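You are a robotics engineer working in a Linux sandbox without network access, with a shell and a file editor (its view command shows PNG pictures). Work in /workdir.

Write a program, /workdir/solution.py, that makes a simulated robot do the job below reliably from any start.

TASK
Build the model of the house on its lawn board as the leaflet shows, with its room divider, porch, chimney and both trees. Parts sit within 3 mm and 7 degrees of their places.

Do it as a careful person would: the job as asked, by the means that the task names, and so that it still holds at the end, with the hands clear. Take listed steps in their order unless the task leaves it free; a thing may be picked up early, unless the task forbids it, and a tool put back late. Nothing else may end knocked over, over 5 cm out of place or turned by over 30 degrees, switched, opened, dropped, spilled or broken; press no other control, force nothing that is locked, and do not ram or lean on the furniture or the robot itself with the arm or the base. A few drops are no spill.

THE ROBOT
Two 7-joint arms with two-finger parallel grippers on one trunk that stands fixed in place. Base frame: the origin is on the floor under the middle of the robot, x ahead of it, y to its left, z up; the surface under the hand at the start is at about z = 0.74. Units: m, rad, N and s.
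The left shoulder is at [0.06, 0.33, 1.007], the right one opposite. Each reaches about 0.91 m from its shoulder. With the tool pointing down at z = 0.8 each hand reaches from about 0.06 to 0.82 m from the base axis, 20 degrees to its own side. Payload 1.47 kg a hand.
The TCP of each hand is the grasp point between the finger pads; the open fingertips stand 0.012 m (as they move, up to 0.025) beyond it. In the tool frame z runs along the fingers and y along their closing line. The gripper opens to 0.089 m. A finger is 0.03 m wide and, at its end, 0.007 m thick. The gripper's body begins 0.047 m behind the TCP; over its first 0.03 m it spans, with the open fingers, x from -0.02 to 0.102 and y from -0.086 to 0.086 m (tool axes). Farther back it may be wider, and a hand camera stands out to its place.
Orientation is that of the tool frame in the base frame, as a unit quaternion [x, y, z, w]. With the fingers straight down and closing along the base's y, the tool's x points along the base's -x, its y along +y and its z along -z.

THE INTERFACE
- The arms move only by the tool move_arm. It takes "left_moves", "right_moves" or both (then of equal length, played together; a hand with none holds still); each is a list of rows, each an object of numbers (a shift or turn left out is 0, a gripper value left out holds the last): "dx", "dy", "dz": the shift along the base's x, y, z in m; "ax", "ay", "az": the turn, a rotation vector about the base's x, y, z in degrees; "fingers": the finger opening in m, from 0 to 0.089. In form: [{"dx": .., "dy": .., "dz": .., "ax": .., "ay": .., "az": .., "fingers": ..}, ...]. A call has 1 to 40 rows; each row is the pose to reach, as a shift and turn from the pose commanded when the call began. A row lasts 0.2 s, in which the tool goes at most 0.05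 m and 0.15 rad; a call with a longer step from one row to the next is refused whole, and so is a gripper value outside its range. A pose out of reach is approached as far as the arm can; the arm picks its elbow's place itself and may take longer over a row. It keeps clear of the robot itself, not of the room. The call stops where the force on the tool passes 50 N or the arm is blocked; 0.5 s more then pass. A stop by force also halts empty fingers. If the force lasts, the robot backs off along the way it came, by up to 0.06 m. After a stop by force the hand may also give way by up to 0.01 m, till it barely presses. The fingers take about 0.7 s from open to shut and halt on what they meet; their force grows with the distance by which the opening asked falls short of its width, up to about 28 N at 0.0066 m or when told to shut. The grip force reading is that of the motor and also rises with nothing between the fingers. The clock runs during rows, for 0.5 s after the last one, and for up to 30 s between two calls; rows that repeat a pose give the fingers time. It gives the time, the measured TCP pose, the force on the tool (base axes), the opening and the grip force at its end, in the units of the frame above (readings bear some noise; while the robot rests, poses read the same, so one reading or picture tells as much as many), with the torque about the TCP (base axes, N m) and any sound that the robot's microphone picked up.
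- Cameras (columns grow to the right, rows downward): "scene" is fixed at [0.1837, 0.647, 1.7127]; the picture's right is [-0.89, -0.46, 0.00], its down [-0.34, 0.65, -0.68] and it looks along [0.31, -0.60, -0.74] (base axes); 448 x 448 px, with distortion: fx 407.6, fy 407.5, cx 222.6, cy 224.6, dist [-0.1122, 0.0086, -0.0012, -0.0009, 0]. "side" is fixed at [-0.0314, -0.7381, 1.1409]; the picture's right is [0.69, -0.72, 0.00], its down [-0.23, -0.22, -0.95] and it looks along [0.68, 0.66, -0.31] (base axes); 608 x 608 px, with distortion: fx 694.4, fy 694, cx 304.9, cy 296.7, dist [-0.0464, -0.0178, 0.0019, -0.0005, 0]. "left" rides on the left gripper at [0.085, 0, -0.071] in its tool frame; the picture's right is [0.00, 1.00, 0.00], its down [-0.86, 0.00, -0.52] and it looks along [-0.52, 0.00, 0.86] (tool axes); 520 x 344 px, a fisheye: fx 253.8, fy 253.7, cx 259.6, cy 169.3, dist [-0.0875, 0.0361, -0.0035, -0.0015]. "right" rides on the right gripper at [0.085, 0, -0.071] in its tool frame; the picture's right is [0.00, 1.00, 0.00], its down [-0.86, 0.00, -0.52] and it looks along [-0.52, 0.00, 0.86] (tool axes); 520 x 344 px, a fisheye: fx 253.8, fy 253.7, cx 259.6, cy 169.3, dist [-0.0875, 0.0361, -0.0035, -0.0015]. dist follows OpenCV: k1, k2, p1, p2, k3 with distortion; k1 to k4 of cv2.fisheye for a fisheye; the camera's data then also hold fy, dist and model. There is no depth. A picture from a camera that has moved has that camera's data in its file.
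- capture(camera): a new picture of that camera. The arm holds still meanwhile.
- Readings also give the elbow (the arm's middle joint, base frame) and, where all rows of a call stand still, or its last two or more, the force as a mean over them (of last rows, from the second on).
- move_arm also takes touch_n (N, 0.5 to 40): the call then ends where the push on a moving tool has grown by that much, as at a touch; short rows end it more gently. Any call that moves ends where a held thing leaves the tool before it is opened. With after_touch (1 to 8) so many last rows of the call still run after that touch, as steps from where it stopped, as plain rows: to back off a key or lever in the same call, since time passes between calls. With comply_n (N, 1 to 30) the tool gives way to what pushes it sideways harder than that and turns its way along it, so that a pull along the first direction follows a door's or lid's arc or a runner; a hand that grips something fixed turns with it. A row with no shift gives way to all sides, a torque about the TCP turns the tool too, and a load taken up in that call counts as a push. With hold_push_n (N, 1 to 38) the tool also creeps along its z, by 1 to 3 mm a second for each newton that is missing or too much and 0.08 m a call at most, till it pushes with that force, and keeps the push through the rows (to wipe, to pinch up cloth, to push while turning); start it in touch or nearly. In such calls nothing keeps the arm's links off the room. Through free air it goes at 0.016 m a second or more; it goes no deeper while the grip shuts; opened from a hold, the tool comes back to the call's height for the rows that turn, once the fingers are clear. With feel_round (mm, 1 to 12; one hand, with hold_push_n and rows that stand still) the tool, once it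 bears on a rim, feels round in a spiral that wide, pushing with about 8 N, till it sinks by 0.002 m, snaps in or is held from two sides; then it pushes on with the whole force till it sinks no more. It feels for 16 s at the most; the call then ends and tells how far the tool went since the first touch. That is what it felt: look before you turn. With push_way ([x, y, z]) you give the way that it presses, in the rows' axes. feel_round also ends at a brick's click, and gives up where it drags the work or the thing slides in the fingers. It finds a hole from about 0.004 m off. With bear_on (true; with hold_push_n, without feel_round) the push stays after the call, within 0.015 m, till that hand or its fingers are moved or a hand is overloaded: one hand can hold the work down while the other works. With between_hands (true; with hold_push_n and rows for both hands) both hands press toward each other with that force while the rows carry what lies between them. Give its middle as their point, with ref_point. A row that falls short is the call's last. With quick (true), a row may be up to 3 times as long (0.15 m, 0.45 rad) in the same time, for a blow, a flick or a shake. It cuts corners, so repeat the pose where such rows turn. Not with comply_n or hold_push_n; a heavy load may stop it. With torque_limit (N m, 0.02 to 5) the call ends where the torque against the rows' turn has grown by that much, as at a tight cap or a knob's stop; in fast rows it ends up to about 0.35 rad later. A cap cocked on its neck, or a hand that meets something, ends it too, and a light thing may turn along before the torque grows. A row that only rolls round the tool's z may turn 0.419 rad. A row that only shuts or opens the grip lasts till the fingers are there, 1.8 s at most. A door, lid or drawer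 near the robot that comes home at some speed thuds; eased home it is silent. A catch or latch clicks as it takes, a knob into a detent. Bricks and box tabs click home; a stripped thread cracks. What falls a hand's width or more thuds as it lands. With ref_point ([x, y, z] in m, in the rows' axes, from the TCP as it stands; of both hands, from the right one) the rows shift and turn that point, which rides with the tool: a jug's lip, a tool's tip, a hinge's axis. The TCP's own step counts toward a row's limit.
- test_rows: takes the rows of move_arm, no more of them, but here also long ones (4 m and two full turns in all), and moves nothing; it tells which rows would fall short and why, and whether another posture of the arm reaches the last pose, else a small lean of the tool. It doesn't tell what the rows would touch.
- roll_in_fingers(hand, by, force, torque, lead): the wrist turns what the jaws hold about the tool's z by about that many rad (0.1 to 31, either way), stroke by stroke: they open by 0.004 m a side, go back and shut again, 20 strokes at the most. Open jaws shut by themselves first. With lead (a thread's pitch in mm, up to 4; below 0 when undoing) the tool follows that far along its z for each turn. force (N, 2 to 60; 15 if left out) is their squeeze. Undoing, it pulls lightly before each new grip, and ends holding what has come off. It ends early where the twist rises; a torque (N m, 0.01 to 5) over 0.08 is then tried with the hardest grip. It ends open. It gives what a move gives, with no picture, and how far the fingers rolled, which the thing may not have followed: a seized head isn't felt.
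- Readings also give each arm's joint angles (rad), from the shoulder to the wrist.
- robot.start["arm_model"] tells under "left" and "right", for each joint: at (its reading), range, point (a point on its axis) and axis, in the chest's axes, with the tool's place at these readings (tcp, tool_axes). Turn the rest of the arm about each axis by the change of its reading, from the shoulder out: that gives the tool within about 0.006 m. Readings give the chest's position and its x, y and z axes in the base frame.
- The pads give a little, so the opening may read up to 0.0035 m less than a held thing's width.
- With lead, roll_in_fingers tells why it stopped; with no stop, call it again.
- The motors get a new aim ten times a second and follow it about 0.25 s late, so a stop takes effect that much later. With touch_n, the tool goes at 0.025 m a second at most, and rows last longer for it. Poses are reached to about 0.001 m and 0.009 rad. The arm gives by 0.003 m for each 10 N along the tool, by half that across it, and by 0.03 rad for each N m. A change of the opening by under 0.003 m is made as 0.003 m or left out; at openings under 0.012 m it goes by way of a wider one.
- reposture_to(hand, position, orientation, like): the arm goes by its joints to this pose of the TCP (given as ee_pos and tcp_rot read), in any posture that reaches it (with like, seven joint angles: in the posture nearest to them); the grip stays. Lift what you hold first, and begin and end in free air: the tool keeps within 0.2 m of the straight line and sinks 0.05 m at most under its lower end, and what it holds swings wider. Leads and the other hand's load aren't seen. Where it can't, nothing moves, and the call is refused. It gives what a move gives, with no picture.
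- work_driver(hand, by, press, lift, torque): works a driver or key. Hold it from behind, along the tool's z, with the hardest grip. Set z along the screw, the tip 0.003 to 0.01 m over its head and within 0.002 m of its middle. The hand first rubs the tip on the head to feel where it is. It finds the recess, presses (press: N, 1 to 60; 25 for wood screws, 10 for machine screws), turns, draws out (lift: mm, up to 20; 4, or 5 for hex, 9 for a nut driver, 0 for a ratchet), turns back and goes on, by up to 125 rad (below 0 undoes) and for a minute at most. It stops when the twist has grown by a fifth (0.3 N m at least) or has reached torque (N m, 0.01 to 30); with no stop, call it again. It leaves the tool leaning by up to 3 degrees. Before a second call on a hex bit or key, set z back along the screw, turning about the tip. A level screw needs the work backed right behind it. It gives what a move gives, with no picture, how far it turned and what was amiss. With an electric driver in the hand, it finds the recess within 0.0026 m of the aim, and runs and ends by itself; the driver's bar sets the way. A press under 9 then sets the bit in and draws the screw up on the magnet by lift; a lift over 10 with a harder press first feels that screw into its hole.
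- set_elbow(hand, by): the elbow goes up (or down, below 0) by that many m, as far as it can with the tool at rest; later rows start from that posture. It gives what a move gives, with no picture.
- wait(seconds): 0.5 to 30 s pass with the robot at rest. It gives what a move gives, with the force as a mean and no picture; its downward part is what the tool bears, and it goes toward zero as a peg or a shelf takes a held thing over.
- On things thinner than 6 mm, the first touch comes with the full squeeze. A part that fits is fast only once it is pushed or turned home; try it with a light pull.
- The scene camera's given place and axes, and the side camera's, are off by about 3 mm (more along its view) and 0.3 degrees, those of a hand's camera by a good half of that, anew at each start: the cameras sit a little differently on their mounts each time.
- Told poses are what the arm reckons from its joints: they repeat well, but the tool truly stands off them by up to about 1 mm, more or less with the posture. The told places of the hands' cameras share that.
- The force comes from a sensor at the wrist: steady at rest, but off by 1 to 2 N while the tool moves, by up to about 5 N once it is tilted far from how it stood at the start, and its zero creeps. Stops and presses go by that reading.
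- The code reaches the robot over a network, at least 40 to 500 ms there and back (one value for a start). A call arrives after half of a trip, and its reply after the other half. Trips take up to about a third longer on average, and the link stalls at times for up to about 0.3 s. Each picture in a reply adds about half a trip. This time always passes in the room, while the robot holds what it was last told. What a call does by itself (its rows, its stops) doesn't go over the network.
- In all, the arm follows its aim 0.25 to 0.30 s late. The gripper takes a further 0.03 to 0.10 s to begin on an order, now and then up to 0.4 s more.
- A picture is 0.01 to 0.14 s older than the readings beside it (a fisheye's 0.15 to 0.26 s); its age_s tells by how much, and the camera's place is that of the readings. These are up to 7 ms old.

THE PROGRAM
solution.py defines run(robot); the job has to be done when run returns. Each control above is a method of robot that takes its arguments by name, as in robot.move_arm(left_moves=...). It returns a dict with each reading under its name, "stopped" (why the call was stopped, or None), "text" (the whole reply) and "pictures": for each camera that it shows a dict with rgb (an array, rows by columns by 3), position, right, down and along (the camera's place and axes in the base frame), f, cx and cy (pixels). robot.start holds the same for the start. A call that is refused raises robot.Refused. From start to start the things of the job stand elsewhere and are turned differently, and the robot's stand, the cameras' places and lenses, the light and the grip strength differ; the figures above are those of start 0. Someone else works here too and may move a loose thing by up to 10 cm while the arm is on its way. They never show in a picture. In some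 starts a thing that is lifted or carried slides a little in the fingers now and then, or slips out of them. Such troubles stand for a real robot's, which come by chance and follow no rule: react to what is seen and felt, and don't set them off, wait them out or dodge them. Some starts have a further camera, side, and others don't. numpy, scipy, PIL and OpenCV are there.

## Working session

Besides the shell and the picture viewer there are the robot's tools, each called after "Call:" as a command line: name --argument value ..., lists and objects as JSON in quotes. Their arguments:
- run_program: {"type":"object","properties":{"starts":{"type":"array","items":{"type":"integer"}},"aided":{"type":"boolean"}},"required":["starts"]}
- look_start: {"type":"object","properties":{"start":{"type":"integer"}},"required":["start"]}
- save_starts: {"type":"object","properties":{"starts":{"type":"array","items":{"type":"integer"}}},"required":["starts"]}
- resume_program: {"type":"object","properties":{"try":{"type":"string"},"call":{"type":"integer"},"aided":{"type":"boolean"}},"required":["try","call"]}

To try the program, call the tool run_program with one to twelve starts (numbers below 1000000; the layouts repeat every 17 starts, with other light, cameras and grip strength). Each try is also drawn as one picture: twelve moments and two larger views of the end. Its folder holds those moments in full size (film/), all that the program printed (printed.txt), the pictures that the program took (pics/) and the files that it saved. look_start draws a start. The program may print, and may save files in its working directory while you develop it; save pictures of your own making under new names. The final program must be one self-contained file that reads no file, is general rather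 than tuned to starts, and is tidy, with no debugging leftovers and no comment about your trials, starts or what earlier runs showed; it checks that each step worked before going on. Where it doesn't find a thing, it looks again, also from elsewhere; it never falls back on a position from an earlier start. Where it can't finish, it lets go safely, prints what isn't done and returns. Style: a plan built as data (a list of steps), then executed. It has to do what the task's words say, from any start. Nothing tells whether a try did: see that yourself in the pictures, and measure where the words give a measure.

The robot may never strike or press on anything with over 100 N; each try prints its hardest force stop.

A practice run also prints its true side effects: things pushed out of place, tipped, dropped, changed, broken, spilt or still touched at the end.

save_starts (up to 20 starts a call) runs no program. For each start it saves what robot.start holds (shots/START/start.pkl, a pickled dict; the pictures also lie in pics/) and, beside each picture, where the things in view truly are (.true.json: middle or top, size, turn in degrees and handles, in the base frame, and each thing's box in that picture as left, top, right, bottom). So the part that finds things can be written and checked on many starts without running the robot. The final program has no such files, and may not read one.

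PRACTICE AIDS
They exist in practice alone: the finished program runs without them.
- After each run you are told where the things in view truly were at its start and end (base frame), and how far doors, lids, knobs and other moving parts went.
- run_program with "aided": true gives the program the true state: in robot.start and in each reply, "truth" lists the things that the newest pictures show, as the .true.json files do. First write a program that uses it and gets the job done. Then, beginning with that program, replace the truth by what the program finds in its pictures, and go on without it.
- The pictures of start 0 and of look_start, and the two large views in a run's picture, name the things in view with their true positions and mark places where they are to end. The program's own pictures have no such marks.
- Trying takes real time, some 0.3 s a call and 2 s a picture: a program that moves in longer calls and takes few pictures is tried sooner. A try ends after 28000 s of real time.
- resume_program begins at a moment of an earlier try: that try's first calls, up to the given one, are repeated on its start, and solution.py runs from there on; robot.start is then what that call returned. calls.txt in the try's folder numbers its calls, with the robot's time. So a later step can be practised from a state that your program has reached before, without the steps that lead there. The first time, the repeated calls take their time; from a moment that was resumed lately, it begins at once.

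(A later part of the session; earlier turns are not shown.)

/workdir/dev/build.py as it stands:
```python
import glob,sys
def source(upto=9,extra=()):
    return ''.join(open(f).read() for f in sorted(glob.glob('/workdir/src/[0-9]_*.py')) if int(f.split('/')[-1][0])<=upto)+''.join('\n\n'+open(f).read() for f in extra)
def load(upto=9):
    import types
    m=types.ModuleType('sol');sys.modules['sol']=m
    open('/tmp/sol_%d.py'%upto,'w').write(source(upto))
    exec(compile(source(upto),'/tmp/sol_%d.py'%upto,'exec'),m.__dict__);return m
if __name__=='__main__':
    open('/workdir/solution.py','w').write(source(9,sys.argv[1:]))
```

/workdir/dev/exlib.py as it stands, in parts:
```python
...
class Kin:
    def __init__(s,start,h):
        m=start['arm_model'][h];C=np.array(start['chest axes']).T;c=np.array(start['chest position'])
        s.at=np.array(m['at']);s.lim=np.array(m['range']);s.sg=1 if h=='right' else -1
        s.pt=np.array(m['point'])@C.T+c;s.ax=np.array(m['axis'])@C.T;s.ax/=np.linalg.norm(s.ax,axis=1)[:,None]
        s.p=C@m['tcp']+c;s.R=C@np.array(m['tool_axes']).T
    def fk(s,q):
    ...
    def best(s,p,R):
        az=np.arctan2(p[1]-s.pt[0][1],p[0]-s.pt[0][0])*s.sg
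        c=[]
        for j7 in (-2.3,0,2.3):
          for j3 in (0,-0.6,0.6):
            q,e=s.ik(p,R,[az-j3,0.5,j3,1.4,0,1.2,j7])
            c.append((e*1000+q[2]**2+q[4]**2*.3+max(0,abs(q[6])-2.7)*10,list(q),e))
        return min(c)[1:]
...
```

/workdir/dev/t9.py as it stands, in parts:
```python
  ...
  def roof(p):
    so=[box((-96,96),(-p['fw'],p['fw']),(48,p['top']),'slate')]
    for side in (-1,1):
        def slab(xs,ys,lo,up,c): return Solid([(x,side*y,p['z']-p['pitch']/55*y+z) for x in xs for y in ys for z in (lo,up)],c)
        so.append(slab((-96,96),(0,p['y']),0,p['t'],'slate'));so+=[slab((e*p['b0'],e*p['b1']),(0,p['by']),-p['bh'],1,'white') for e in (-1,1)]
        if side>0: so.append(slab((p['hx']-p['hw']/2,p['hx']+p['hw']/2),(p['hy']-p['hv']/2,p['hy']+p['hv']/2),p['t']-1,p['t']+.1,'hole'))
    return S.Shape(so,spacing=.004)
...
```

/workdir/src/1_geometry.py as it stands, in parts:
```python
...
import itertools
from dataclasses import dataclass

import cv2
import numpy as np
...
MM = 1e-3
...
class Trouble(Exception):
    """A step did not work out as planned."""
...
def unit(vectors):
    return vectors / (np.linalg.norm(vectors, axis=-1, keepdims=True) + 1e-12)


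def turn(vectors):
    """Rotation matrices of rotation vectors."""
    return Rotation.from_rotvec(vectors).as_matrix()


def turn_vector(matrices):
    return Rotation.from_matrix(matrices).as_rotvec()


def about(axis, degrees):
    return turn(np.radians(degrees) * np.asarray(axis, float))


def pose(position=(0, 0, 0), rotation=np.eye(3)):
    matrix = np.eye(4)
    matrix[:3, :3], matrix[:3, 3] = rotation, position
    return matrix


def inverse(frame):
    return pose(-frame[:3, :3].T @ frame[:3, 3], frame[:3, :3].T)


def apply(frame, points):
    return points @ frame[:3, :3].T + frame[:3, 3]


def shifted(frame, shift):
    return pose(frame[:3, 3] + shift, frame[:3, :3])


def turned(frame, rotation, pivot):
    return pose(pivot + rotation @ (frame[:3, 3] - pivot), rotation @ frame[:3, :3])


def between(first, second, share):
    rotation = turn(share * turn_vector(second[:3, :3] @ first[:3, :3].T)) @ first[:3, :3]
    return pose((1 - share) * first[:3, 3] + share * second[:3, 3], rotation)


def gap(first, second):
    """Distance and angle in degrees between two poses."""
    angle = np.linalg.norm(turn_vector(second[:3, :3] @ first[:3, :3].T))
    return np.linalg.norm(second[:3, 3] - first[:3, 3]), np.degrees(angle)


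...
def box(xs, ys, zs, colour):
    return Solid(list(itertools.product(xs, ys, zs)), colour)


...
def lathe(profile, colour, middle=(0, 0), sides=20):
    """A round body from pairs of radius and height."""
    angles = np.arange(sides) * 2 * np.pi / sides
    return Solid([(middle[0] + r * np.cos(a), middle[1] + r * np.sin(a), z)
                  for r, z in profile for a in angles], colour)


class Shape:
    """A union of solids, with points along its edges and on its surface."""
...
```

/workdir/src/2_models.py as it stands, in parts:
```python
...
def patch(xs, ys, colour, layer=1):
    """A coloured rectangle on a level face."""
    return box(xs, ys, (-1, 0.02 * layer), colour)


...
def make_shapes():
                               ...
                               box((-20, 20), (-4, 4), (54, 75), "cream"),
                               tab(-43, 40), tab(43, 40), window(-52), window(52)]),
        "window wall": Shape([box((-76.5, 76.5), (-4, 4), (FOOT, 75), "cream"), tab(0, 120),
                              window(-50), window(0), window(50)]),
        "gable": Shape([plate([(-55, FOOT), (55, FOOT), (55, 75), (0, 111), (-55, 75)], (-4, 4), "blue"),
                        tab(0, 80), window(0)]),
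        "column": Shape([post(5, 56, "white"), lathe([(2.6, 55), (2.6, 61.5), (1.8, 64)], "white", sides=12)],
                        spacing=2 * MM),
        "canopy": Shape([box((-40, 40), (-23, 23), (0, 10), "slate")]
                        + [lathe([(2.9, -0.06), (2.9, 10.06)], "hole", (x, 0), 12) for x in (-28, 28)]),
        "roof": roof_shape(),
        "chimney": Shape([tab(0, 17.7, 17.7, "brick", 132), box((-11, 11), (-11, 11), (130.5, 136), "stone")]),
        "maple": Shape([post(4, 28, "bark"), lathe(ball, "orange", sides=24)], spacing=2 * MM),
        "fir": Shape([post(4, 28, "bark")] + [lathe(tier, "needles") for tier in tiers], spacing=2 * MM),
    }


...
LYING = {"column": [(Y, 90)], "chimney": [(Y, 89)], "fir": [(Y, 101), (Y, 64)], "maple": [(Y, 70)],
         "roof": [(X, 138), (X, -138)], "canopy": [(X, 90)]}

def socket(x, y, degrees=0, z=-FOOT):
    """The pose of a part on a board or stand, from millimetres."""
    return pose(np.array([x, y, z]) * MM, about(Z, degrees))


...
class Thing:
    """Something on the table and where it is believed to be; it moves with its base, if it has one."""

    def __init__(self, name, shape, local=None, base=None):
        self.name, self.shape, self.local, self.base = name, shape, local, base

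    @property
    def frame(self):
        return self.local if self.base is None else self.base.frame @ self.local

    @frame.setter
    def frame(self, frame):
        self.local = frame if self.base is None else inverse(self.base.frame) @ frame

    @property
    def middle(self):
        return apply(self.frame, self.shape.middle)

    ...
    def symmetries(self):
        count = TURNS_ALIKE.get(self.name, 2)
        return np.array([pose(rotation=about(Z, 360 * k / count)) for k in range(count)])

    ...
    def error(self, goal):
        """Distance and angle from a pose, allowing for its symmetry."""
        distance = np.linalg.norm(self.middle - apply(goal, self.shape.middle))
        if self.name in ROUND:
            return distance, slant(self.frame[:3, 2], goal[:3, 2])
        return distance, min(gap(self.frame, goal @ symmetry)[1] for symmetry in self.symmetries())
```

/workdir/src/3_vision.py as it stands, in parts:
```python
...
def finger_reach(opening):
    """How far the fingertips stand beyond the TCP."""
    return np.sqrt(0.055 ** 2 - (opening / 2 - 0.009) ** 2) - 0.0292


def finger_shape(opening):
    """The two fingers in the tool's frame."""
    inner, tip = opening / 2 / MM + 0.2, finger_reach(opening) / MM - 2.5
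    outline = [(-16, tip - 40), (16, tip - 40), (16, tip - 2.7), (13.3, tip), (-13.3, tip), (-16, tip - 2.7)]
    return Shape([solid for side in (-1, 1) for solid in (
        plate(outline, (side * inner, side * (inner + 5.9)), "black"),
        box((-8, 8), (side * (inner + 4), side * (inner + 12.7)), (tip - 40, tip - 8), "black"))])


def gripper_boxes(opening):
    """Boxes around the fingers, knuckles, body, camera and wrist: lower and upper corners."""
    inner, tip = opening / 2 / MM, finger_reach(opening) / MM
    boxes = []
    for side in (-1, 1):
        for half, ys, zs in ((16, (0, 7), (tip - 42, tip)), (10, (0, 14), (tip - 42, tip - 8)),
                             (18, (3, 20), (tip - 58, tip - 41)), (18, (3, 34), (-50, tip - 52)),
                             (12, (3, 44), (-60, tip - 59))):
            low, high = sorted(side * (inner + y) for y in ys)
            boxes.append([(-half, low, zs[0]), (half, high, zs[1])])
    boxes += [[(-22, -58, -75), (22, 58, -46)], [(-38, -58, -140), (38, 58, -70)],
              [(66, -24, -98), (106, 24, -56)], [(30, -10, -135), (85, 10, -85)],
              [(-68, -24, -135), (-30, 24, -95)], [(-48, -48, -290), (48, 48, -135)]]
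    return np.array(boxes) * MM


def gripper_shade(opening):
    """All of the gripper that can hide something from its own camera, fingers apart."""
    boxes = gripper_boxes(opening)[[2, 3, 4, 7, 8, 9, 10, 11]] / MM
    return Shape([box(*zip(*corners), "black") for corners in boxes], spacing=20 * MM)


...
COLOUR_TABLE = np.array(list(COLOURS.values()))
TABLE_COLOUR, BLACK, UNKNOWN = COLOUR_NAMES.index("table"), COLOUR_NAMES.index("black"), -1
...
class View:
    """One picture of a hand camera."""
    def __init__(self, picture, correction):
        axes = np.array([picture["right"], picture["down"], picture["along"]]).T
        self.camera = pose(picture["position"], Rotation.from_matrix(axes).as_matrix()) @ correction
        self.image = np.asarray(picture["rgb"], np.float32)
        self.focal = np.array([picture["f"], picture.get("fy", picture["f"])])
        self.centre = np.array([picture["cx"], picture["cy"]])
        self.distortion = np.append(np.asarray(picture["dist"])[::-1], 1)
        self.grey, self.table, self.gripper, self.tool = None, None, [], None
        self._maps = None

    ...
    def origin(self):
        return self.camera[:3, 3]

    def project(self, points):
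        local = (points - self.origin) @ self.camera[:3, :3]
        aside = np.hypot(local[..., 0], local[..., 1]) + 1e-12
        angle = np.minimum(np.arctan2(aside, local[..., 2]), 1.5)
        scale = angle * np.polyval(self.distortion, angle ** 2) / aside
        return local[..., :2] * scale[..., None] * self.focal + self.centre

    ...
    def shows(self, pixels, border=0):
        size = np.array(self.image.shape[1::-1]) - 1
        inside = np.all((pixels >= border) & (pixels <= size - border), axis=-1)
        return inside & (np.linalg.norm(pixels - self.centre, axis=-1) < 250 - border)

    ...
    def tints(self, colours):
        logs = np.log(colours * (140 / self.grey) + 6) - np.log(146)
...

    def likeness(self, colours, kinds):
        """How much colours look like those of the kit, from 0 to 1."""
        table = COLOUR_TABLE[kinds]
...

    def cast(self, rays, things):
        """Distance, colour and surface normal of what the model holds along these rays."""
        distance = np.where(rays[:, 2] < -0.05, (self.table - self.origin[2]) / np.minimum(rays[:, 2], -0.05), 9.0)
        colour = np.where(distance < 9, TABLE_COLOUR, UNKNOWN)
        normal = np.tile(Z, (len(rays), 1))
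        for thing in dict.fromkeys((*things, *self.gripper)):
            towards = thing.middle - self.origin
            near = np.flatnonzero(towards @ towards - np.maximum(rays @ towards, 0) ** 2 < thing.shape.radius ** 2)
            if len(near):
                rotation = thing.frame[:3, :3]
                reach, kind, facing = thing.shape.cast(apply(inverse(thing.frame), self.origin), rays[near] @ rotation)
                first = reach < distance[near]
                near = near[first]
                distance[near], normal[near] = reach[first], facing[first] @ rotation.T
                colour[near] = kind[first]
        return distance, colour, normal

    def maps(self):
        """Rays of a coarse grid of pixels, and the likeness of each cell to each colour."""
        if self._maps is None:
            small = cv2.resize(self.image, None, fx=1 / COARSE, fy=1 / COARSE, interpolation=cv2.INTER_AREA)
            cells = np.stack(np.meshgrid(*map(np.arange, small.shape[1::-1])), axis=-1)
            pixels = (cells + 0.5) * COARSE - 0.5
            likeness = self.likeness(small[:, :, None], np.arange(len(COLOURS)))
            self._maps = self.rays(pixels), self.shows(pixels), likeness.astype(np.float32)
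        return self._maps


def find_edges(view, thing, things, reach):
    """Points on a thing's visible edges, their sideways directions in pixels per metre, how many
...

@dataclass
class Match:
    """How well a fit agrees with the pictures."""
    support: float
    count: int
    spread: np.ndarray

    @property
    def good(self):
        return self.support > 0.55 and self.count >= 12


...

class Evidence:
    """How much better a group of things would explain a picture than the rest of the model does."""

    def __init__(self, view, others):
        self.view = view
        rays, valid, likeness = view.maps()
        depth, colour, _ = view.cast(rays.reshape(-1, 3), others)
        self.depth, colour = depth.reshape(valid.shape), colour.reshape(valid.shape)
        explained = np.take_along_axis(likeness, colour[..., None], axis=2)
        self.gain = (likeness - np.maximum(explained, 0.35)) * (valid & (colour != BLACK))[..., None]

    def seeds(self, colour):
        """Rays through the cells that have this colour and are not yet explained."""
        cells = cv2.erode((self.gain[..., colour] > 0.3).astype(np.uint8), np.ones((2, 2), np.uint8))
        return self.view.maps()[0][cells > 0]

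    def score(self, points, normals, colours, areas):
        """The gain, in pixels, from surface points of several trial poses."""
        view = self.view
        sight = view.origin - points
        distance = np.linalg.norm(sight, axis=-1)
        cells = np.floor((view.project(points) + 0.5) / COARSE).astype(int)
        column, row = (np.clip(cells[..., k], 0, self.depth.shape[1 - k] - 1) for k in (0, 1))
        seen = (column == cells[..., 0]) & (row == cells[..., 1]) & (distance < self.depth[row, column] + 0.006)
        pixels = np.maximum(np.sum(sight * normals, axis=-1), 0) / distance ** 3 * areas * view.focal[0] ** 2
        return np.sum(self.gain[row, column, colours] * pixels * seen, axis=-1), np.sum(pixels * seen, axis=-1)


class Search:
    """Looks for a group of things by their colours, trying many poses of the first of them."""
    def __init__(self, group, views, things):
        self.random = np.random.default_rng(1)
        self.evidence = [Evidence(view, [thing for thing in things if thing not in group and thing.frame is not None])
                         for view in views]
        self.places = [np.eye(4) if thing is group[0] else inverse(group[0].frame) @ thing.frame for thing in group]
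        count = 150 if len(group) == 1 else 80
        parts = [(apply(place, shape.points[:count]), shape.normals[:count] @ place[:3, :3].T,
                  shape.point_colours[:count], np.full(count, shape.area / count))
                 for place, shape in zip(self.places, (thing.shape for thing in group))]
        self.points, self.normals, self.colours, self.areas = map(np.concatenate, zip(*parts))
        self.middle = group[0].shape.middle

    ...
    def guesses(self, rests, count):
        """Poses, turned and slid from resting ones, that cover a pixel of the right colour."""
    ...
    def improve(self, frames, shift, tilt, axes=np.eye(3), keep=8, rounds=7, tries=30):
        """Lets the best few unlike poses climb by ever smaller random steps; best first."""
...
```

View /workdir/view/a.png

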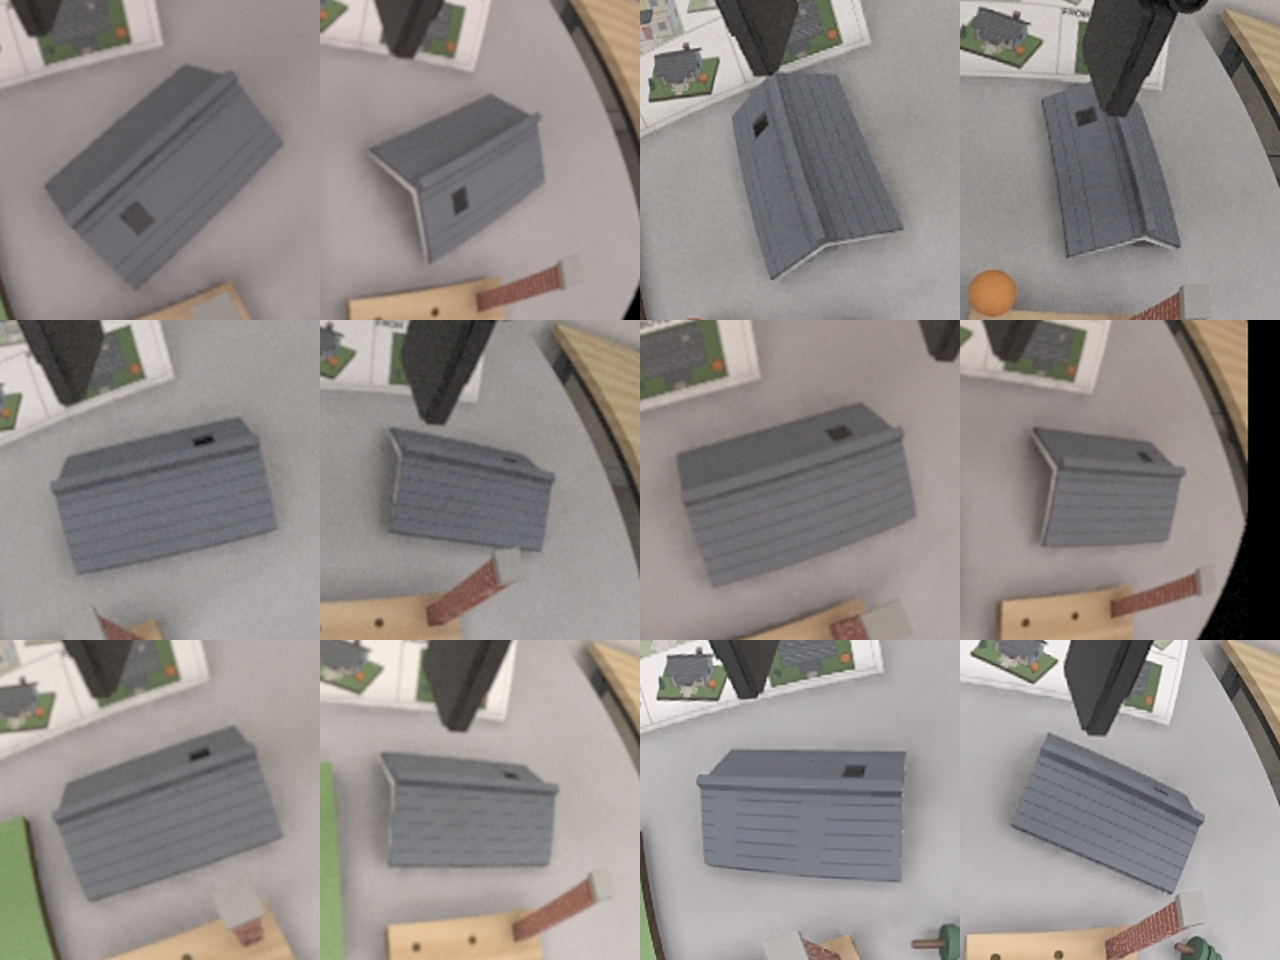

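```bash
cd /workdir; cp -r src /tmp/src_old; python3 - <<'E'
import re
p='src/3_vision.py';s=open(p).read()
s=s.replace('''def finger_shape(opening):''','''@lru_cache(maxsize=None)
def finger_shape(opening):''')
s=s.replace('''def gripper_shade(opening):
    """All of the gripper that can hide something from its own camera, fingers apart."""
    boxes = gripper_boxes(opening)[[2, 3, 4, 7, 8, 9, 10, 11]] / MM
''','''@lru_cache(maxsize=None)
def gripper_shade(opening):
    """All of the gripper that can hide something from a camera, fingers apart."""
    boxes = gripper_boxes(opening)[4:] / MM
''')
s=s.replace('''    boxes = []
    for side in (-1, 1):
        for half, ys, zs in ((16, (0, 7), (tip - 42, tip)), (10, (0, 14), (tip - 42, tip - 8)),
                             (18, (3, 20), (tip - 58, tip - 41)), (18, (3, 34), (-50, tip - 52)),
                             (12, (3, 44), (-60, tip - 59))):
''','''    boxes = []
    for half, ys, zs in ((16, (0, 7), (tip - 42, tip)), (10, (0, 14), (tip - 42, tip - 8)),
                         (18, (3, 20), (tip - 58, tip - 41)), (18, (3, 34), (-50, tip - 52)),
                         (12, (3, 44), (-60, tip - 59))):
        for side in (-1, 1):
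''')
s=s.replace("self.camera = pose(","self.frame = pose(").replace("self.camera[","self.frame[")
s=s.replace('''        self.grey, self.table, self.gripper, self.tool = None, None, [], None
''','''        self.grey, self.table, self.grippers = None, None, []
''').replace("*self.gripper)","*self.grippers)")
s=s.replace('''    @property
    def origin(self):
        return self.frame[:3, 3]
''','''    @property
    def origin(self):
        return self.frame[:3, 3]
''')
s=s.replace('''    def maps(self):''','''    def balance(self, things, widths, with_tint):
        """Adjusts grey, the table's colour in this picture, by those pixels that look as expected."""
        pixels = np.mgrid[10:self.image.shape[1]:12, 10:self.image.shape[0]:12].reshape(2, -1).T
        rays = self.rays(pixels)
        distance, kinds, _ = self.cast(rays, things)
        usable = self.shows(pixels, 8) & (kinds != BLACK) & (distance < 0.6) \\
            & (self.origin[0] + distance * rays[:, 0] > 0.42)
        colours = self.colours(pixels[None])[0][usable]
        for width in widths:
            misfit = self.tints(colours) - COLOUR_TABLE[kinds[usable], :3]
            alike = (np.abs(misfit[:, :2]).max(axis=1) < width) & (colours[:, 1] > 50)
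            if alike.sum() > 20:
                red, blue, bright = np.median(misfit[alike], axis=0)
                self.grey = self.grey * np.exp(bright + with_tint * (np.array([red, 0, blue]) - (red + blue) / 3))

    def maps(self):''')
a=s.index('@dataclass\nclass Match');b=s.index('class Evidence')
s=s[:a]+'''class Freedom:
    """Things, or a camera, that may be off as one: by about shift (mm) and tilt (degrees)."""

    def __init__(self, members, shift, tilt, axes=np.eye(3), pivot=None):
        self.members, self.axes = members, axes
        self.pivot = members[0].middle if pivot is None else pivot
        self.spread = np.r_[np.ones(3) * shift * MM, np.ones(3) * np.radians(tilt)]

    def slopes(self, points, ways):
        return np.hstack([ways @ self.axes, np.cross(points - self.pivot, ways) @ self.axes])

    def moved(self, frame, change):
        return shifted(turned(frame, turn(self.axes @ change[3:]), self.pivot), self.axes @ change[:3])


def fit(freedoms, views, things, reaches=(8, 5, 3, 2, 2)):
    """Moves things and cameras until the model's edges lie on those in the pictures.

    Gives, for each of the things, how many of its edge points were found and how many were sought.
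    """
    starts = {member: member.frame for freedom in freedoms for member in freedom.members}
    movers = [member for member in starts if isinstance(member, Thing)]
    pairs, things = list(itertools.product(views, movers)), [*movers, *things]
    stiffness = np.diag(np.concatenate([freedom.spread for freedom in freedoms]) ** -2)
    change = np.zeros(len(stiffness))
    for reach in reaches:
        found = [find_edges(view, thing, things, reach) for view, thing in pairs]
        slopes = np.vstack([np.hstack([each.slopes(*edges[:2]) * ((thing in each.members) - (view in each.members))
                                       for each in freedoms]) for (view, thing), edges in zip(pairs, found)])
        offsets, worth, distinct = (np.concatenate([edges[k] for edges in found]) for k in (2, 3, 4))
        step = np.zeros(len(change))
        for width in np.geomspace(reach, max(0.7, reach / 4), 5):
            weights = worth / (1 + ((offsets - slopes @ step) / width) ** 2) ** 2
            step = np.linalg.solve(slopes.T @ (slopes * weights[:, None]) + stiffness,
                                   slopes.T @ (weights * offsets) - stiffness @ change)
        change += step
        for member, frame in starts.items():
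            for freedom, share in zip(freedoms, change.reshape(-1, 6)):
                frame = freedom.moved(frame, share) if member in freedom.members else frame
            member.frame = frame
    agree = distinct & (np.abs(offsets - slopes @ step) < 1.3) & (worth > 0.15)
    owners = np.repeat([movers.index(thing) for _, thing in pairs], [len(edges[0]) for edges in found])
    return {thing: np.array([agree[owners == k].sum(), distinct[owners == k].sum()]) for k, thing in enumerate(movers)}


def visible(view, points, things):
    sight = points - view.origin
    free = view.cast(unit(sight), things)[0] > np.linalg.norm(sight, axis=1) - 1.5 * MM
    return free & view.shows(view.project(points))


def colour_match(group, views, things, count=200):
    """The share of a group's visible surface that has the right colour, and its size in pixels."""
    right = size = 0
    for view, thing in itertools.product(views, group):
        shape, frame = thing.shape, thing.frame
        points, normals = apply(frame, shape.points[:count]), shape.normals[:count] @ frame[:3, :3].T
        sight = view.origin - points
        pixels = np.maximum(np.sum(sight * normals, axis=1), 0) / np.linalg.norm(sight, axis=1) ** 3 \\
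            * shape.area / count * view.focal[0] ** 2 * visible(view, points, [*group, *things])
        right += pixels @ view.likeness(view.colours(view.project(points)[None])[0], shape.point_colours[:count])
        size += pixels.sum()
    return right / max(size, 1), size


'''+s[b:]
s=s.replace('''        self.evidence = [Evidence(view, [thing for thing in things if thing not in group and thing.frame is not None])
                         for view in views]''','''        self.evidence = [Evidence(view, [thing for thing in things if thing not in group]) for view in views]''')
open(p,'w').write(s)
p='src/1_geometry.py';s=open(p).read()
s=s.replace("from dataclasses import dataclass\n","from dataclasses import dataclass\nfrom functools import lru_cache\n")
s=s.replace('''def gap(first, second):''','''def trace(corners, step, angle=7.5):
    """Poses in small steps along straight lines through these ones, without the first."""
    path = []
    for first, second in zip(corners, corners[1:]):
        count = int(np.max(np.divide(gap(first, second), (step, angle)))) + 1
        path += [between(first, second, (k + 1) / count) for k in range(count)]
    return path


def gap(first, second):''')
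open(p,'w').write(s)
p='src/2_models.py';s=open(p).read()
s=s.replace('''Shape([box((-40, 40), (-23, 23), (0, 10), "slate")]
                        + [lathe([(2.9, -0.06), (2.9, 10.06)], "hole", (x, 0), 12) for x in (-28, 28)]),''','''Shape([box((-23, 23), (-40, 40), (0, 10), "slate")]
                        + [lathe([(2.9, -0.06), (2.9, 10.06)], "hole", (0, y), 12) for y in (-28, 28)]),''')
s=s.replace(''', "canopy": [(X, 90)]}''',''', "canopy": [(Y, 90)]}''')
open(p,'w').write(s)
E
cat > src/4_arms.py <<'E'


# ---------------------------------------------------------------------------- the arms

DOWN = np.diag([-1.0, 1.0, -1.0])
WIDE_OPEN = 0.089
HAND_LENGTH, WRIST_OFFSET, ARM_LENGTH = 0.247, 0.076, 0.649


class Arm:
    """The joints of one arm, and the poses that it can reach."""

    def __init__(self, start, side):
        model = start["arm_model"][side]
        chest = pose(start["chest position"], np.transpose(start["chest axes"]))
        self.zero = np.array(model["at"])
        self.limits = np.transpose(model["range"]) + [[0.2, 0.1, 0.1, 0.6, 0.2, 0.2, 0.2], [-0.2] * 7]
        self.points = apply(chest, np.array(model["point"]))
        self.axes = unit(np.array(model["axis"]) @ chest[:3, :3].T)
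        self.tool = chest @ pose(model["tcp"], np.transpose(model["tool_axes"]))
        self.shoulder = self.points[0]

    def stretch(self, tools):
        """How far the arm must be stretched for these poses of the tool; at 1 it is straight."""
        along = tools[..., :3, 2]
        way = self.shoulder - tools[..., :3, 3] + HAND_LENGTH * along
        height = np.sum(way * along, axis=-1)
        aside = np.linalg.norm(way - height[..., None] * along, axis=-1)
        return np.hypot(height, aside - WRIST_OFFSET) / ARM_LENGTH

    def roll(self, tools):
        """Roughly the angle of the last joint: zero when the camera is on the far side of the hand."""
        outward = tools[..., :3, 3] - HAND_LENGTH * tools[..., :3, 2] - self.shoulder
        sideways = np.cross(Z, outward)
        return np.arctan2(np.sum(tools[..., :3, 0] * sideways, axis=-1), -np.sum(tools[..., :3, 1] * sideways, axis=-1))

    def forward(self, joints):
        frame, points, axes = np.eye(4), [], []
        for point, axis, rotation in zip(self.points, self.axes, turn(self.axes * (joints - self.zero)[:, None])):
            points.append(apply(frame, point))
            axes.append(frame[:3, :3] @ axis)
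            frame = frame @ pose(point - rotation @ point, rotation)
        return frame @ self.tool, np.array(points), np.array(axes)

    def follow(self, path, joints):
        """The joint angles at the end of a path, with the elbow kept as it is; None if it is out of reach."""
        for goal in path:
            for _ in range(25):
                tool, points, axes = self.forward(joints)
                error = np.r_[goal[:3, 3] - tool[:3, 3], 0.3 * turn_vector(goal[:3, :3] @ tool[:3, :3].T)]
                if np.linalg.norm(error) < MM:
                    break
                slopes = np.vstack([np.cross(axes, tool[:3, 3] - points).T, 0.3 * axes.T]) * (np.arange(7) != 2)
                step = slopes.T @ np.linalg.solve(slopes @ slopes.T + 1e-4 * np.eye(6), error)
                joints = np.clip(joints + step * min(1, 0.4 / np.abs(step).max()), *self.limits)
            else:
                return None
        return joints

    def posture(self, goal):
        """Joint angles with the elbow up that reach a pose, or None."""
        outward = goal[:3, 3] - HAND_LENGTH * goal[:3, 2] - self.shoulder
        heading = np.arctan2(outward[1], outward[0]) * self.axes[0, 2]
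        return self.follow([goal], np.array([heading, 0.4, 0, 1.5, 0, 1.2, self.roll(goal)]))


class Hand:
    """Moves one gripper and knows where it is."""

    def __init__(self, robot, side):
        self.robot, self.side, self.arm = robot, side, Arm(robot.start, side)
        self.outward = np.sign(self.arm.shoulder[1])
        self.tool = Thing("tool", None)
        self.read(robot.start)
        self.mount = inverse(self.frame) @ View(robot.start["pictures"][side], np.eye(4)).frame
        self.correction, self.grey = np.eye(4), np.full(3, 140.0)

    @property
    def frame(self):
        return self.tool.frame

    def read(self, reply):
        rotation = Rotation.from_quat(reply[f"{self.side}_tcp_rot"]).as_matrix()
        self.tool.frame = pose(reply[f"{self.side}_ee_pos"], rotation)
        self.width = reply[f"{self.side}_grip_width"]

    def rows(self, path, **extra):
        rows = []
        for frame in path:
            shift = frame[:3, 3] - self.frame[:3, 3]
            twist = np.degrees(turn_vector(frame[:3, :3] @ self.frame[:3, :3].T))
            rows.append(dict(zip(("dx", "dy", "dz", "ax", "ay", "az"), np.r_[shift, twist].tolist()), **extra))
        return {f"{self.side}_moves": rows}

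    def can_follow(self, path):
        return "short" not in self.robot.test_rows(**self.rows(path))["text"]

    def move(self, *corners, step=0.035, touch=None, **extra):
        """Goes through these poses in straight lines; tells whether it got there without a touch."""
        path = trace([self.frame, *corners], step) + [corners[-1]]
        for part in np.array_split(path, (len(path) + 19) // 20):
            reply = self.robot.move_arm(**self.rows(part, **extra), **({"touch_n": touch} if touch else {}))
            self.read(reply)
            if reply["stopped"] and touch and "as much as was asked" in reply["stopped"]:
                return False
            if reply["stopped"] or "out of reach" in reply["text"]:
                raise Trouble(f"the {self.side} hand was stopped: {reply['stopped'] or 'out of reach'}")
        return True

    def shift(self, way, **options):
        return self.move(shifted(self.frame, way), **options)

    def grip(self, opening):
        self.read(self.robot.move_arm(**self.rows([self.frame] * 2, fingers=float(opening))))

    def reposture(self, goal, joints):
        try:
            self.read(self.robot.reposture_to(hand=self.side, position=goal[:3, 3].tolist(), like=joints.tolist(),
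                                              orientation=Rotation.from_matrix(goal[:3, :3]).as_quat().tolist()))
        except self.robot.Refused as refusal:
            raise Trouble(f"the {self.side} arm can't change its posture: {refusal}")

    def outline(self):
        """The fingers and the rest of the gripper as things."""
        opening = round(self.width, 3)
        return [Thing("fingers", finger_shape(opening), self.frame), Thing("body", gripper_shade(opening), self.frame)]

    def look(self):
        view = View(self.robot.capture(camera=self.side)["pictures"][self.side], self.correction)
        self.tool.frame = view.frame @ inverse(self.mount @ self.correction)
        view.grey = self.grey
        return view

    def calibrate(self, views):
        """Finds how the camera really sits, from where the open fingers appear in its pictures."""
        errors = []
        for view in views:
            told = view.frame
            fingers = Thing("fingers", finger_shape(round(self.width, 4)), told @ inverse(self.mount))
            others, view.grippers = view.grippers, []
            fit([Freedom([view], 3, 0.15, pivot=view.origin), Freedom([fingers], 0.01, 0.01)], [view], [],
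                reaches=(10, 6, 4, 2, 2))
            error, view.frame, view.grippers = inverse(told) @ view.frame, told, others
            errors.append(np.r_[error[:3, 3], turn_vector(error[:3, :3])])
        error = np.median(errors, axis=0)
        self.correction, self.grey = pose(error[:3], turn(error[3:])), np.median([view.grey for view in views], axis=0)
        for view in views:
            view.frame = view.frame @ self.correction
E
cd dev; python3 - <<'E'
import build,pickle,numpy as np,time
np.set_printoptions(precision=2,suppress=True,linewidth=200)
t=time.time();S=build.load(4);print(time.time()-t)
st=pickle.load(open('../shots/0/start.pkl','rb'))
for side in S.HANDS:
    a=S.Arm(st,side);print(a.shoulder,a.axes[0])
    for yaw,tilt in ((0,0),(60,0),(120,0),(180,0),(-90,0),(90,40),(90,-40),(180,50),(180,-50)):
        g=S.pose((0.6,0.1*np.sign(a.shoulder[1]),0.85),S.about(S.Z,yaw)@S.about(S.Y,tilt)@S.DOWN)
        t=time.time();q=a.posture(g)
        q2=[a.follow([g],np.array([0,.4,0,1.5,0,1.2,j])) for j in (-2,0,2)]
        print(side,yaw,tilt,'roll %.2f s %.2f'%(a.roll(g),a.stretch(g)),q,[x for x in q2 if x is not None][:1],'%.3f'%(time.time()-t))
E
```

```text
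0.5854237079620361
[0.06 0.33 1.01] [ 0.  0. -1.]
left 0 0 roll -2.74 s 0.80 [ 0.4   0.51  0.    1.7   0.    0.94 -2.74] [array([ 0.4 ,  0.51,  0.  ,  1.7 ,  0.  ,  0.94, -2.74])] 0.008
left 60 0 roll -1.69 s 0.80 [ 0.4   0.51  0.    1.7   0.    0.94 -1.69] [array([ 0.4 ,  0.51,  0.  ,  1.7 ,  0.  ,  0.94, -1.69])] 0.007
left 120 0 roll -0.64 s 0.80 [ 0.4   0.51  0.    1.7   0.    0.94 -0.64] [array([ 0.4 ,  0.51,  0.  ,  1.69,  0.  ,  0.94, -0.64])] 0.004
left 180 0 roll 0.40 s 0.80 [0.4  0.51 0.   1.7  0.   0.94 0.4 ] [array([0.4 , 0.51, 0.  , 1.69, 0.  , 0.94, 0.4 ])] 0.004
left -90 0 roll 1.97 s 0.80 [0.4  0.51 0.   1.7  0.   0.94 1.97] [array([0.4 , 0.51, 0.  , 1.69, 0.  , 0.94, 1.97])] 0.007
left 90 40 roll -1.40 s 0.72 [ 0.2   0.48  0.    1.86  0.94  0.89 -2.02] [array([ 0.2 ,  0.48,  0.  ,  1.86,  0.94,  0.89, -2.02])] 0.008
left 90 -40 roll -0.82 s 0.92 [ 0.62  0.86  0.    1.18 -0.55  1.56 -0.81] [array([ 0.62,  0.86,  0.  ,  1.18, -0.55,  1.56, -0.81])] 0.007
left 180 50 roll 0.40 s 0.56 [ 0.42  0.34  0.    2.13 -1.99  0.35  2.3 ] [array([ 0.72,  0.52,  0.  ,  2.18,  1.11, -0.59, -0.53])] 0.006
left 180 -50 roll 0.20 s 1.10 None [] 0.019
[ 0.06 -0.33  1.01] [0. 0. 1.]
right 0 0 roll 2.74 s 0.80 None [array([ 0.4 ,  0.51,  0.  ,  1.7 , -0.  ,  0.94, -2.74])] 0.014
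right 60 0 roll -2.50 s 0.80 None [array([0.4 , 0.51, 0.  , 1.69, 0.  , 0.94, 2.5 ])] 0.011
right 120 0 roll -1.45 s 0.80 [0.4  0.51 0.   1.69 0.   0.94 1.45] [array([0.4 , 0.51, 0.  , 1.69, 0.  , 0.94, 1.45])] 0.005
right 180 0 roll -0.40 s 0.80 [0.4  0.51 0.   1.69 0.   0.94 0.4 ] [array([0.4 , 0.51, 0.  , 1.69, 0.  , 0.94, 0.4 ])] 0.004
right -90 0 roll 1.17 s 0.80 [ 0.4   0.51  0.    1.69  0.    0.94 -1.17] [array([ 0.4 ,  0.51,  0.  ,  1.7 ,  0.  ,  0.94, -1.17])] 0.007
right 90 40 roll -2.33 s 0.92 None [array([ 0.62,  0.86,  0.  ,  1.18, -0.55,  1.56,  2.33])] 0.011
right 90 -40 roll -1.74 s 0.72 None [array([0.2 , 0.48, 0.  , 1.86, 0.94, 0.89, 1.12])] 0.010
right 180 50 roll -0.40 s 0.56 [ 0.42  0.34  0.    2.13 -2.    0.35  2.3 ] [array([ 0.72,  0.52,  0.  ,  2.17,  1.11, -0.59, -0.53])] 0.006
right 180 -50 roll -0.20 s 1.10 None [] 0.018
```

```bash
cd /workdir; python3 - <<'E'
p='src/4_arms.py';s=open(p).read()
s=s.replace('''        self.limits = np.transpose(model["range"]) + [[0.2, 0.1, 0.1, 0.6, 0.2, 0.2, 0.2], [-0.2] * 7]
''','''        self.limits = np.transpose(model["range"]) + [[0.2], [-0.2]]
        self.limits[0, [3, 5]] = 0.55, 0.3      # the elbow and the wrist stay a little bent
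''')
s=s.replace('''        heading = np.arctan2(outward[1], outward[0]) * self.axes[0, 2]
        return self.follow([goal], np.array([heading, 0.4, 0, 1.5, 0, 1.2, self.roll(goal)]))''','''        heading, mirror = np.arctan2(outward[1], outward[0]), self.axes[0, 2]
        return self.follow([goal], np.array([heading * mirror, 0.4, 0, 1.5, 0, 1.2, -self.roll(goal) * mirror]))''')
open(p,'w').write(s)
E
cat > src/5_scene.py <<'E'


# ---------------------------------------------------------------------------- the table

LEVEL = np.array([1, 1, 0.3]), np.array([0.15, 0.15, 1])      # how freely a resting thing shifts and turns


class Scene:
    """What is believed to be on the table, kept up to date from pictures."""

    def __init__(self):
        self.table = 0.74
        self.stands = {name: Thing(name, SHAPES[name]) for name in ("board", "rack", "holder")}
        self.parts = [Thing(name, SHAPES[name], place, self.stands[stand])
                      for stand, stock in STOCK.items() for name, place in stock]
        self.parts += [Thing(name, SHAPES[name]) for name in ("roof", "canopy", "maple", "fir")]
        self.everything = [*self.stands.values(), *self.parts]

    @property
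    def known(self):
        return [thing for thing in self.everything if (thing.base or thing).local is not None]

    @property
    def loose(self):
        """The things that rest on the table by themselves, found or not."""
        return [thing for thing in self.everything if thing.base is None]

    def group(self, root):
        return [root, *(part for part in self.parts if part.base is root)]

    def cloud(self, without=()):
        return np.vstack([apply(thing.frame, thing.shape.cloud) for thing in self.known if thing not in without])

    def resting(self, root, shift=4, tilt=3):
        """The freedom of a loose thing with all that stands on it."""
        if root.name in self.stands:
            return Freedom(self.group(root), shift * LEVEL[0], tilt * LEVEL[1])
        return Freedom([root], shift * np.array([1, 1, 0.5]), tilt)

    def measure(self, freedoms, views, judged=None):
        """Fits things to the pictures; if those judged do not match them then, all is put back."""
        before = {member: member.frame for freedom in freedoms for member in freedom.members}
        counts = fit(freedoms, views, self.known)
        if all(self.matches(group, counts, views) for group in judged or [freedoms[0].members]):
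            return True
        for member, frame in before.items():
            member.frame = frame
        return False

    def matches(self, group, counts, views):
        found, sought = sum(counts[thing] for thing in group)
        return sought >= 12 and found > 0.5 * sought and colour_match(group, views, self.known)[0] > 0.45

    def rests(self, root):
        """The poses, over the origin, in which a loose thing may be found."""
        if root.name in self.stands:
            return np.array([root.resting(np.eye(3), self.table)])
        rotations = [np.eye(3), *(about(*way) for way in LYING.get(root.name, [(X, 90), (X, -90)]))]
        return np.array([root.resting(rotation, self.table + height * MM) for rotation in rotations for height in (0, 10, 20)])

    def search(self, root, views):
        """Looks for a loose thing anywhere in these pictures."""
        before, group = root.local, self.group(root)
        root.frame = np.eye(4)
        search = Search(group, views, self.known)
        frames = search.guesses(self.rests(root), 1500 if root.name in self.stands else 4000)
        if len(frames):
            frames = search.improve(frames, (12, 12, 0), (0, 0, 12))
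            trials = list(frames[:2])
            if root.name not in self.stands:
                trials += list(search.improve(frames, (6, 6, 6), (10, 10, 10))[:2])
            for root.frame in trials:
                if self.measure([self.resting(root, 5, 4)], views):
                    if root.name == "roof":
                        self.turn_roof(root, views)
                    return True
        root.local = before
        return False

    def turn_roof(self, roof, views):
        """Turns the model of the roof so that its chimney hole is on the dark patch."""
        votes = 0
        for view, side in itertools.product(views, (1, -1)):
            points = np.array([(end * (50 + x), side * (28 + y), RIDGE + 5.6 - PITCH * (28 + y))
                               for end in (side, -side) for x in (-4, 0, 4) for y in (-4, 0, 4)])
            points = apply(roof.frame, points * MM)
            if visible(view, points, self.known).all():
                hole, slates = np.split(np.log(view.colours(view.project(points)[None])[0] + 6), 2)
                votes += side * abs(hole.mean() - slates.mean())
        if votes < 0:
            roof.frame = roof.frame @ socket(0, 0, 180, 0)

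    def locate(self, root, views):
        """Finds a loose thing in these pictures, first of all where it was seen last."""
        return (root.local is not None and self.measure([self.resting(root)], views)) or self.search(root, views)

    def review(self, view):
        """Notices loose things that someone has moved, and finds them again if they are in view."""
        for root in self.loose:
            if root.local is not None:
                share, size = colour_match(self.group(root), [view], self.known)
                if share < 0.55 and size > 300:
                    self.locate(root, [view])
E
cat > src/6_planner.py <<'E'


# ---------------------------------------------------------------------------- planning

# The width at which the pads pinch each part, and where: along it and above its foot; in millimetres.
PINCHES = {
    "divider": (8, [(x, 58) for x in (0, -28, 28)]),
    "door": (8, [(0, 41)]),
    "doorway wall": (8, [(x, 65) for x in (0, -28, 28, -56, 56)]),
    "window wall": (8, [(x, 65) for x in (0, -28, 28, -56, 56)]),
    "gable": (8, [(0, 95), (-28, 80), (28, 80)]),
    "column": (10, [(0, 44)]),
    "canopy": (80, [(0, 5)]),
    "roof": (9.6, [(x, 57) for x in (0, -25, 25, -50, 50)]),
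    "chimney": (22, [(0, 133)]),
    "maple": (38, [(0, 44)]),
    "fir": (34, [(0, 31)]),
}
FLYING_HEIGHT = 0.26    # over the table, where an arm may change its posture
STAND_OFF = 0.045       # from a grasp, where the hand takes its last look


@lru_cache(maxsize=None)
def grasps(name):
    """Poses of the tool in a part's frame, and how much worse each holds it than the best."""
    width, points = PINCHES[name]
    by_point = name in (*ROUND, "chimney")
    angles = range(-100, 101, 10) if by_point else range(-50, 51, 10)
    depths = {12: 0, 7: 0.6} if by_point else {12: 0, 7: 0.3, 4: 0.6, 1: 1, -2: 1.6, -5: 2.5}
    holds, costs = [], []
    for (x, z), angle, depth, flip in itertools.product(points, angles, depths, (0, 180)[:1 + (name == "roof")]):
        rotation = about(Y, angle) @ about(Z, flip) @ DOWN
        holds.append(pose(np.array([x, 0, z]) * MM - rotation[:, 2] * (finger_reach(width * MM) - depth * MM), rotation))
        costs.append(depths[depth] + (x / 50) ** 2)
    return np.array(holds), np.array(costs)


def jaw(name):
    """The width of a part between the pads, and the opening with which the fingers go round it."""
    width = PINCHES[name][0] * MM
    return width, min(width + (0.014 if width > 0.02 else 0.011), WIDE_OPEN)


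def backed(tool, distance):
    return shifted(tool, -distance * tool[:3, 2])


class Envelope:
    """The room that the gripper needs at some opening."""

    def __init__(self, opening, fingers=2 * MM, body=4 * MM):
        self.boxes = gripper_boxes(opening)
        self.boxes += np.where(np.arange(len(self.boxes)) < 4, fingers, body)[:, None, None] * [[-1], [1]]
        corners = np.vstack([list(itertools.product(*box.T)) for box in self.boxes])
        self.corners = corners[ConvexHull(corners).vertices]

    def extent(self, tools, axis):
        """The corners' coordinates along an axis of the base."""
        return tools[..., axis, :3] @ self.corners.T + tools[..., axis, 3:]

    def hits(self, tool, cloud):
        points = apply(inverse(tool), cloud)
        points = points[np.all((points > self.corners.min(axis=0)) & (points < self.corners.max(axis=0)), axis=1)]
        return any(np.all((points > low) & (points < high), axis=1).any() for low, high in self.boxes)


def touches(shape, frame, cloud, margin):
    points = apply(inverse(frame), cloud)
    points = points[np.all((points > shape.hull.min(axis=0) - margin) & (points < shape.hull.max(axis=0) + margin), axis=1)]
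    return bool(len(points)) and shape.depth(points).min() < margin


@dataclass
class Transfer:
    """A way for one hand to move a part."""
    hand: Hand
    start: np.ndarray       # the part's pose before
    goal: np.ndarray        # and after
    hold: np.ndarray        # the tool's pose in the part's frame
    joints: np.ndarray      # the posture in which the hand arrives over the part
    descent: list           # the tool's poses from there to its stand-off
    route: list             # and from over the start to over the goal


class Planner:
    """Chooses hands, grasps and paths that keep clear of what is in the scene."""

    def __init__(self, scene, hands):
        self.scene, self.hands = scene, hands

    def ascent(self, hand, tool):
        """Poses from this one up to the flying height, drawing in as far as the arm needs to."""
        path, top = [tool], self.scene.table + FLYING_HEIGHT
        limit = max(0.96, hand.arm.stretch(tool))
        while path[-1][2, 3] < top - MM:
            tool = shifted(tool, Z * min(0.04, top - tool[2, 3]))
            while hand.arm.stretch(tool) > limit:
                tool = shifted(tool, 0.005 * unit((hand.arm.shoulder - tool[:3, 3]) * [1, 1, 0]))
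            path.append(tool)
        return path

    def strain(self, tools, envelope, farthest):
        """How awkward poses of the tool are for each hand; infinite where they can't be had."""
        tilt = np.degrees(np.arccos(np.clip(-tools[..., 2, 2], -1, 1)))
        room = (envelope.extent(tools, 2).min(axis=-1) > self.scene.table) \
            & (envelope.extent(tools, 0).max(axis=-1) < farthest)
        costs = []
        for hand in self.hands:
            stretch = hand.arm.stretch(tools)
            cost = (tilt / 35) ** 2 + (np.maximum(stretch - 0.9, 0) / 0.05) ** 2 + 0.5 * stretch \
                + np.maximum(np.abs(hand.arm.roll(tools)) - 2.3, 0) * 2
            costs.append(np.where(room & (stretch < 0.985), cost, np.inf))
        return np.array(costs)

    def options(self, part, frames):
        """The part's poses that look like these, the tool's poses for each grasp of them, and their strain."""
        alike = (np.asarray(frames)[:, None] @ part.symmetries()).reshape(-1, 4, 4)
        tools = alike @ grasps(part.name)[0][:, None]
        board = self.scene.stands["board"]
        farthest = max(apply(thing.frame, thing.shape.hull)[:, 0].max() for thing in (board, part)) + 0.07
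        return alike, tools, self.strain(tools, Envelope(jaw(part.name)[1]), farthest)

    def effort(self, part, frame):
        """The least strain with which a part can be held at some pose."""
        return np.min(self.options(part, [frame])[2].min(axis=(0, 2)) + grasps(part.name)[1])

    def transfers(self, part, starts, goals, ignoring=()):
        """Ways to move a part from one of some poses to one of some others, the easiest first."""
        holds, penalties = grasps(part.name)
        penalties = penalties.copy()
        width, opening = jaw(part.name)
        shut, spread = Envelope(width + 1.5 * MM, 0, 2 * MM), Envelope(opening)
        cloud = self.scene.cloud(without=(part, *ignoring))
        frames, tools, costs = zip(*(self.options(part, each) for each in (starts, goals)))
        for frame, cost in zip(frames[0][::len(part.symmetries())], np.split(costs[0], len(starts), axis=2)):
            if any(touches(part.shape, shifted(frame, Z * lift * MM), cloud, MM) for lift in (12, 24, 36)):
                cost[:] = np.inf

        @lru_cache(maxsize=None)
        def is_free(end, grasp, index):
            tool = tools[end][grasp, index]
            return not any(spread.hits(each, cloud) for each in (tool, backed(tool, STAND_OFF / 2), backed(tool, STAND_OFF),
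                                                                 shifted(tool, 0.02 * Z), shifted(tool, 0.05 * Z)))

        for _ in range(4000):
            totals = costs[0].min(axis=2) + costs[1].min(axis=2) + penalties
            side, grasp = np.unravel_index(totals.argmin(), totals.shape)
            if totals[side, grasp] == np.inf:
                return
            hand, (first, second) = self.hands[side], (cost[side, grasp] for cost in costs)
            rolls = [hand.arm.roll(each[grasp]) for each in tools]
            pairs = first[:, None] + second + 0.15 * np.abs(rolls[0][:, None] - rolls[1])
            i, j = np.unravel_index(pairs.argmin(), pairs.shape)
            pick, place = tools[0][grasp, i], tools[1][grasp, j]
            if shut.hits(holds[grasp], part.shape.cloud):
                penalties[grasp] = np.inf
            elif not is_free(1, grasp, j) or hand.arm.posture(place) is None:
                second[j] = np.inf
            elif not is_free(0, grasp, i) or not (arrival := self.arrival(hand, pick, spread, cloud)):
                first[i] = np.inf
            else:
                second[j] = np.inf
                route = self.route(hand, part.shape, holds[grasp], pick, place, arrival[0], opening, cloud)
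                if route:
                    start = frames[0][i - i % len(part.symmetries())]
                    hold = inverse(start) @ pick
                    yield Transfer(hand, start, place @ inverse(hold), hold, *arrival[1:], route)

    def arrival(self, hand, pick, envelope, cloud):
        """The posture at a grasp, that at the flying height over it, and the way down to the stand-off."""
        path = self.ascent(hand, backed(pick, STAND_OFF))
        low = hand.arm.posture(pick)
        high = None if low is None else hand.arm.follow(path, low)
        if high is not None and not any(envelope.hits(tool, cloud) for tool in path):
            return low, high, path[::-1]

    def route(self, hand, shape, hold, pick, place, joints, opening, cloud):
        """The lowest free way over from one grasp pose to another that the arm can follow, or None."""
        change = Rotation.from_matrix(place[:3, :3] @ pick[:3, :3].T)
        spin = (2 * np.arctan2(*change.as_quat()[2:]) + np.pi) % (2 * np.pi) - np.pi
        lean = turn_vector(turn(-spin * Z) @ change.as_matrix())
        envelope, inward = Envelope(opening, 0.01, 0.01), unit((hand.arm.shoulder - pick[:3, 3]) * [1, 1, 0])
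        for spin, bow in itertools.product((spin, spin - 2 * np.pi * np.sign(spin)), (0, 0.08)):
            count = 2 + int(max(gap(pick, place)[0] / 0.03, (abs(spin) + np.linalg.norm(lean)) / 0.13))
            path = np.array([pose(between(pick, place, share)[:3, 3] + bow * np.sin(np.pi * share) * inward,
                                  turn(share * spin * Z) @ turn(share * lean) @ pick[:3, :3])
                             for share in np.linspace(0, 1, count)])
            path[:, 2, 3] = max(pick[2, 3], place[2, 3]) + 0.03
            for tool in path:
                while envelope.hits(tool, cloud) or touches(shape, tool @ inverse(hold), cloud, 0.015) \
                        or min(envelope.extent(tool, 2).min(), apply(tool @ inverse(hold), shape.hull)[:, 2].min()) \
                        < self.scene.table + 0.015:
                    path[:, 2, 3] += 0.01
            if hand.arm.stretch(path).max() < 0.99 and hand.arm.follow([*path, place], joints) is not None:
                return list(path)

    def spots(self, part, area, reserved):
        """Free places on the table for a part, as it lies now but turned anyhow; the best first."""
        cell = 0.005
        taken = np.vstack([self.scene.cloud(without=[part]), *reserved])[:, :2]
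        free = np.ones(((area[1] - area[0]) / cell + 1).astype(int), np.uint8)
        cells = ((taken - area[0]) / cell).astype(int)
        free[tuple(cells[np.all((cells >= 0) & (cells < free.shape), axis=1)].T)] = 0
        room = cv2.distanceTransform(free, cv2.DIST_L2, 3) * cell
        rests = self.scene.rests(part)[::3]
        rest = rests[np.argmax(rests[:, 2, 2] * part.frame[2, 2] + np.linalg.norm(rests[:, 2, :2], axis=1)
                               * np.linalg.norm(part.frame[2, :2]))]
        found = []
        for degrees in range(0, 360, 30):
            frame = turned(rest, about(Z, degrees), np.zeros(3))
            outline = apply(frame, part.shape.cloud[::len(part.shape.cloud) // 80])[:, :2]
            places = np.mgrid[area[0, 0]:area[1, 0]:0.02, area[0, 1]:area[1, 1]:0.02].reshape(2, -1).T
            places = places[np.all((places + outline.min(axis=0) > area[0]) & (places + outline.max(axis=0) < area[1]), axis=1)]
            cells = ((places[:, None] + outline - area[0]) / cell).astype(int)
            clear = room[cells[..., 0], cells[..., 1]].min(axis=1)
            worth = np.minimum(clear, 0.05) - 0.05 * np.linalg.norm(places - part.middle[:2], axis=1)
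            found += [(worth[k], shifted(frame, np.r_[places[k], 0])) for k in np.argsort(-worth)[:90:6] if clear[k] > 0.02]
        return [frame for _, frame in sorted(found, key=lambda pair: -pair[0])]

    def lookout(self, hand, point):
        """A pose of the tool from which its camera watches a point from the side, and the posture there."""
        for degrees, distance in itertools.product((70, 50, 90), (0.23, 0.27)):
            rotation = about(Z, -hand.outward * degrees)
            tool = pose(np.r_[point[:2], self.scene.table + 0.235] - distance * rotation[:, 0],
                        rotation @ about(Y, -25) @ DOWN)
            joints = hand.arm.posture(tool)
            if joints is not None:
                yield tool, joints
E
```

```text
(no output)
```

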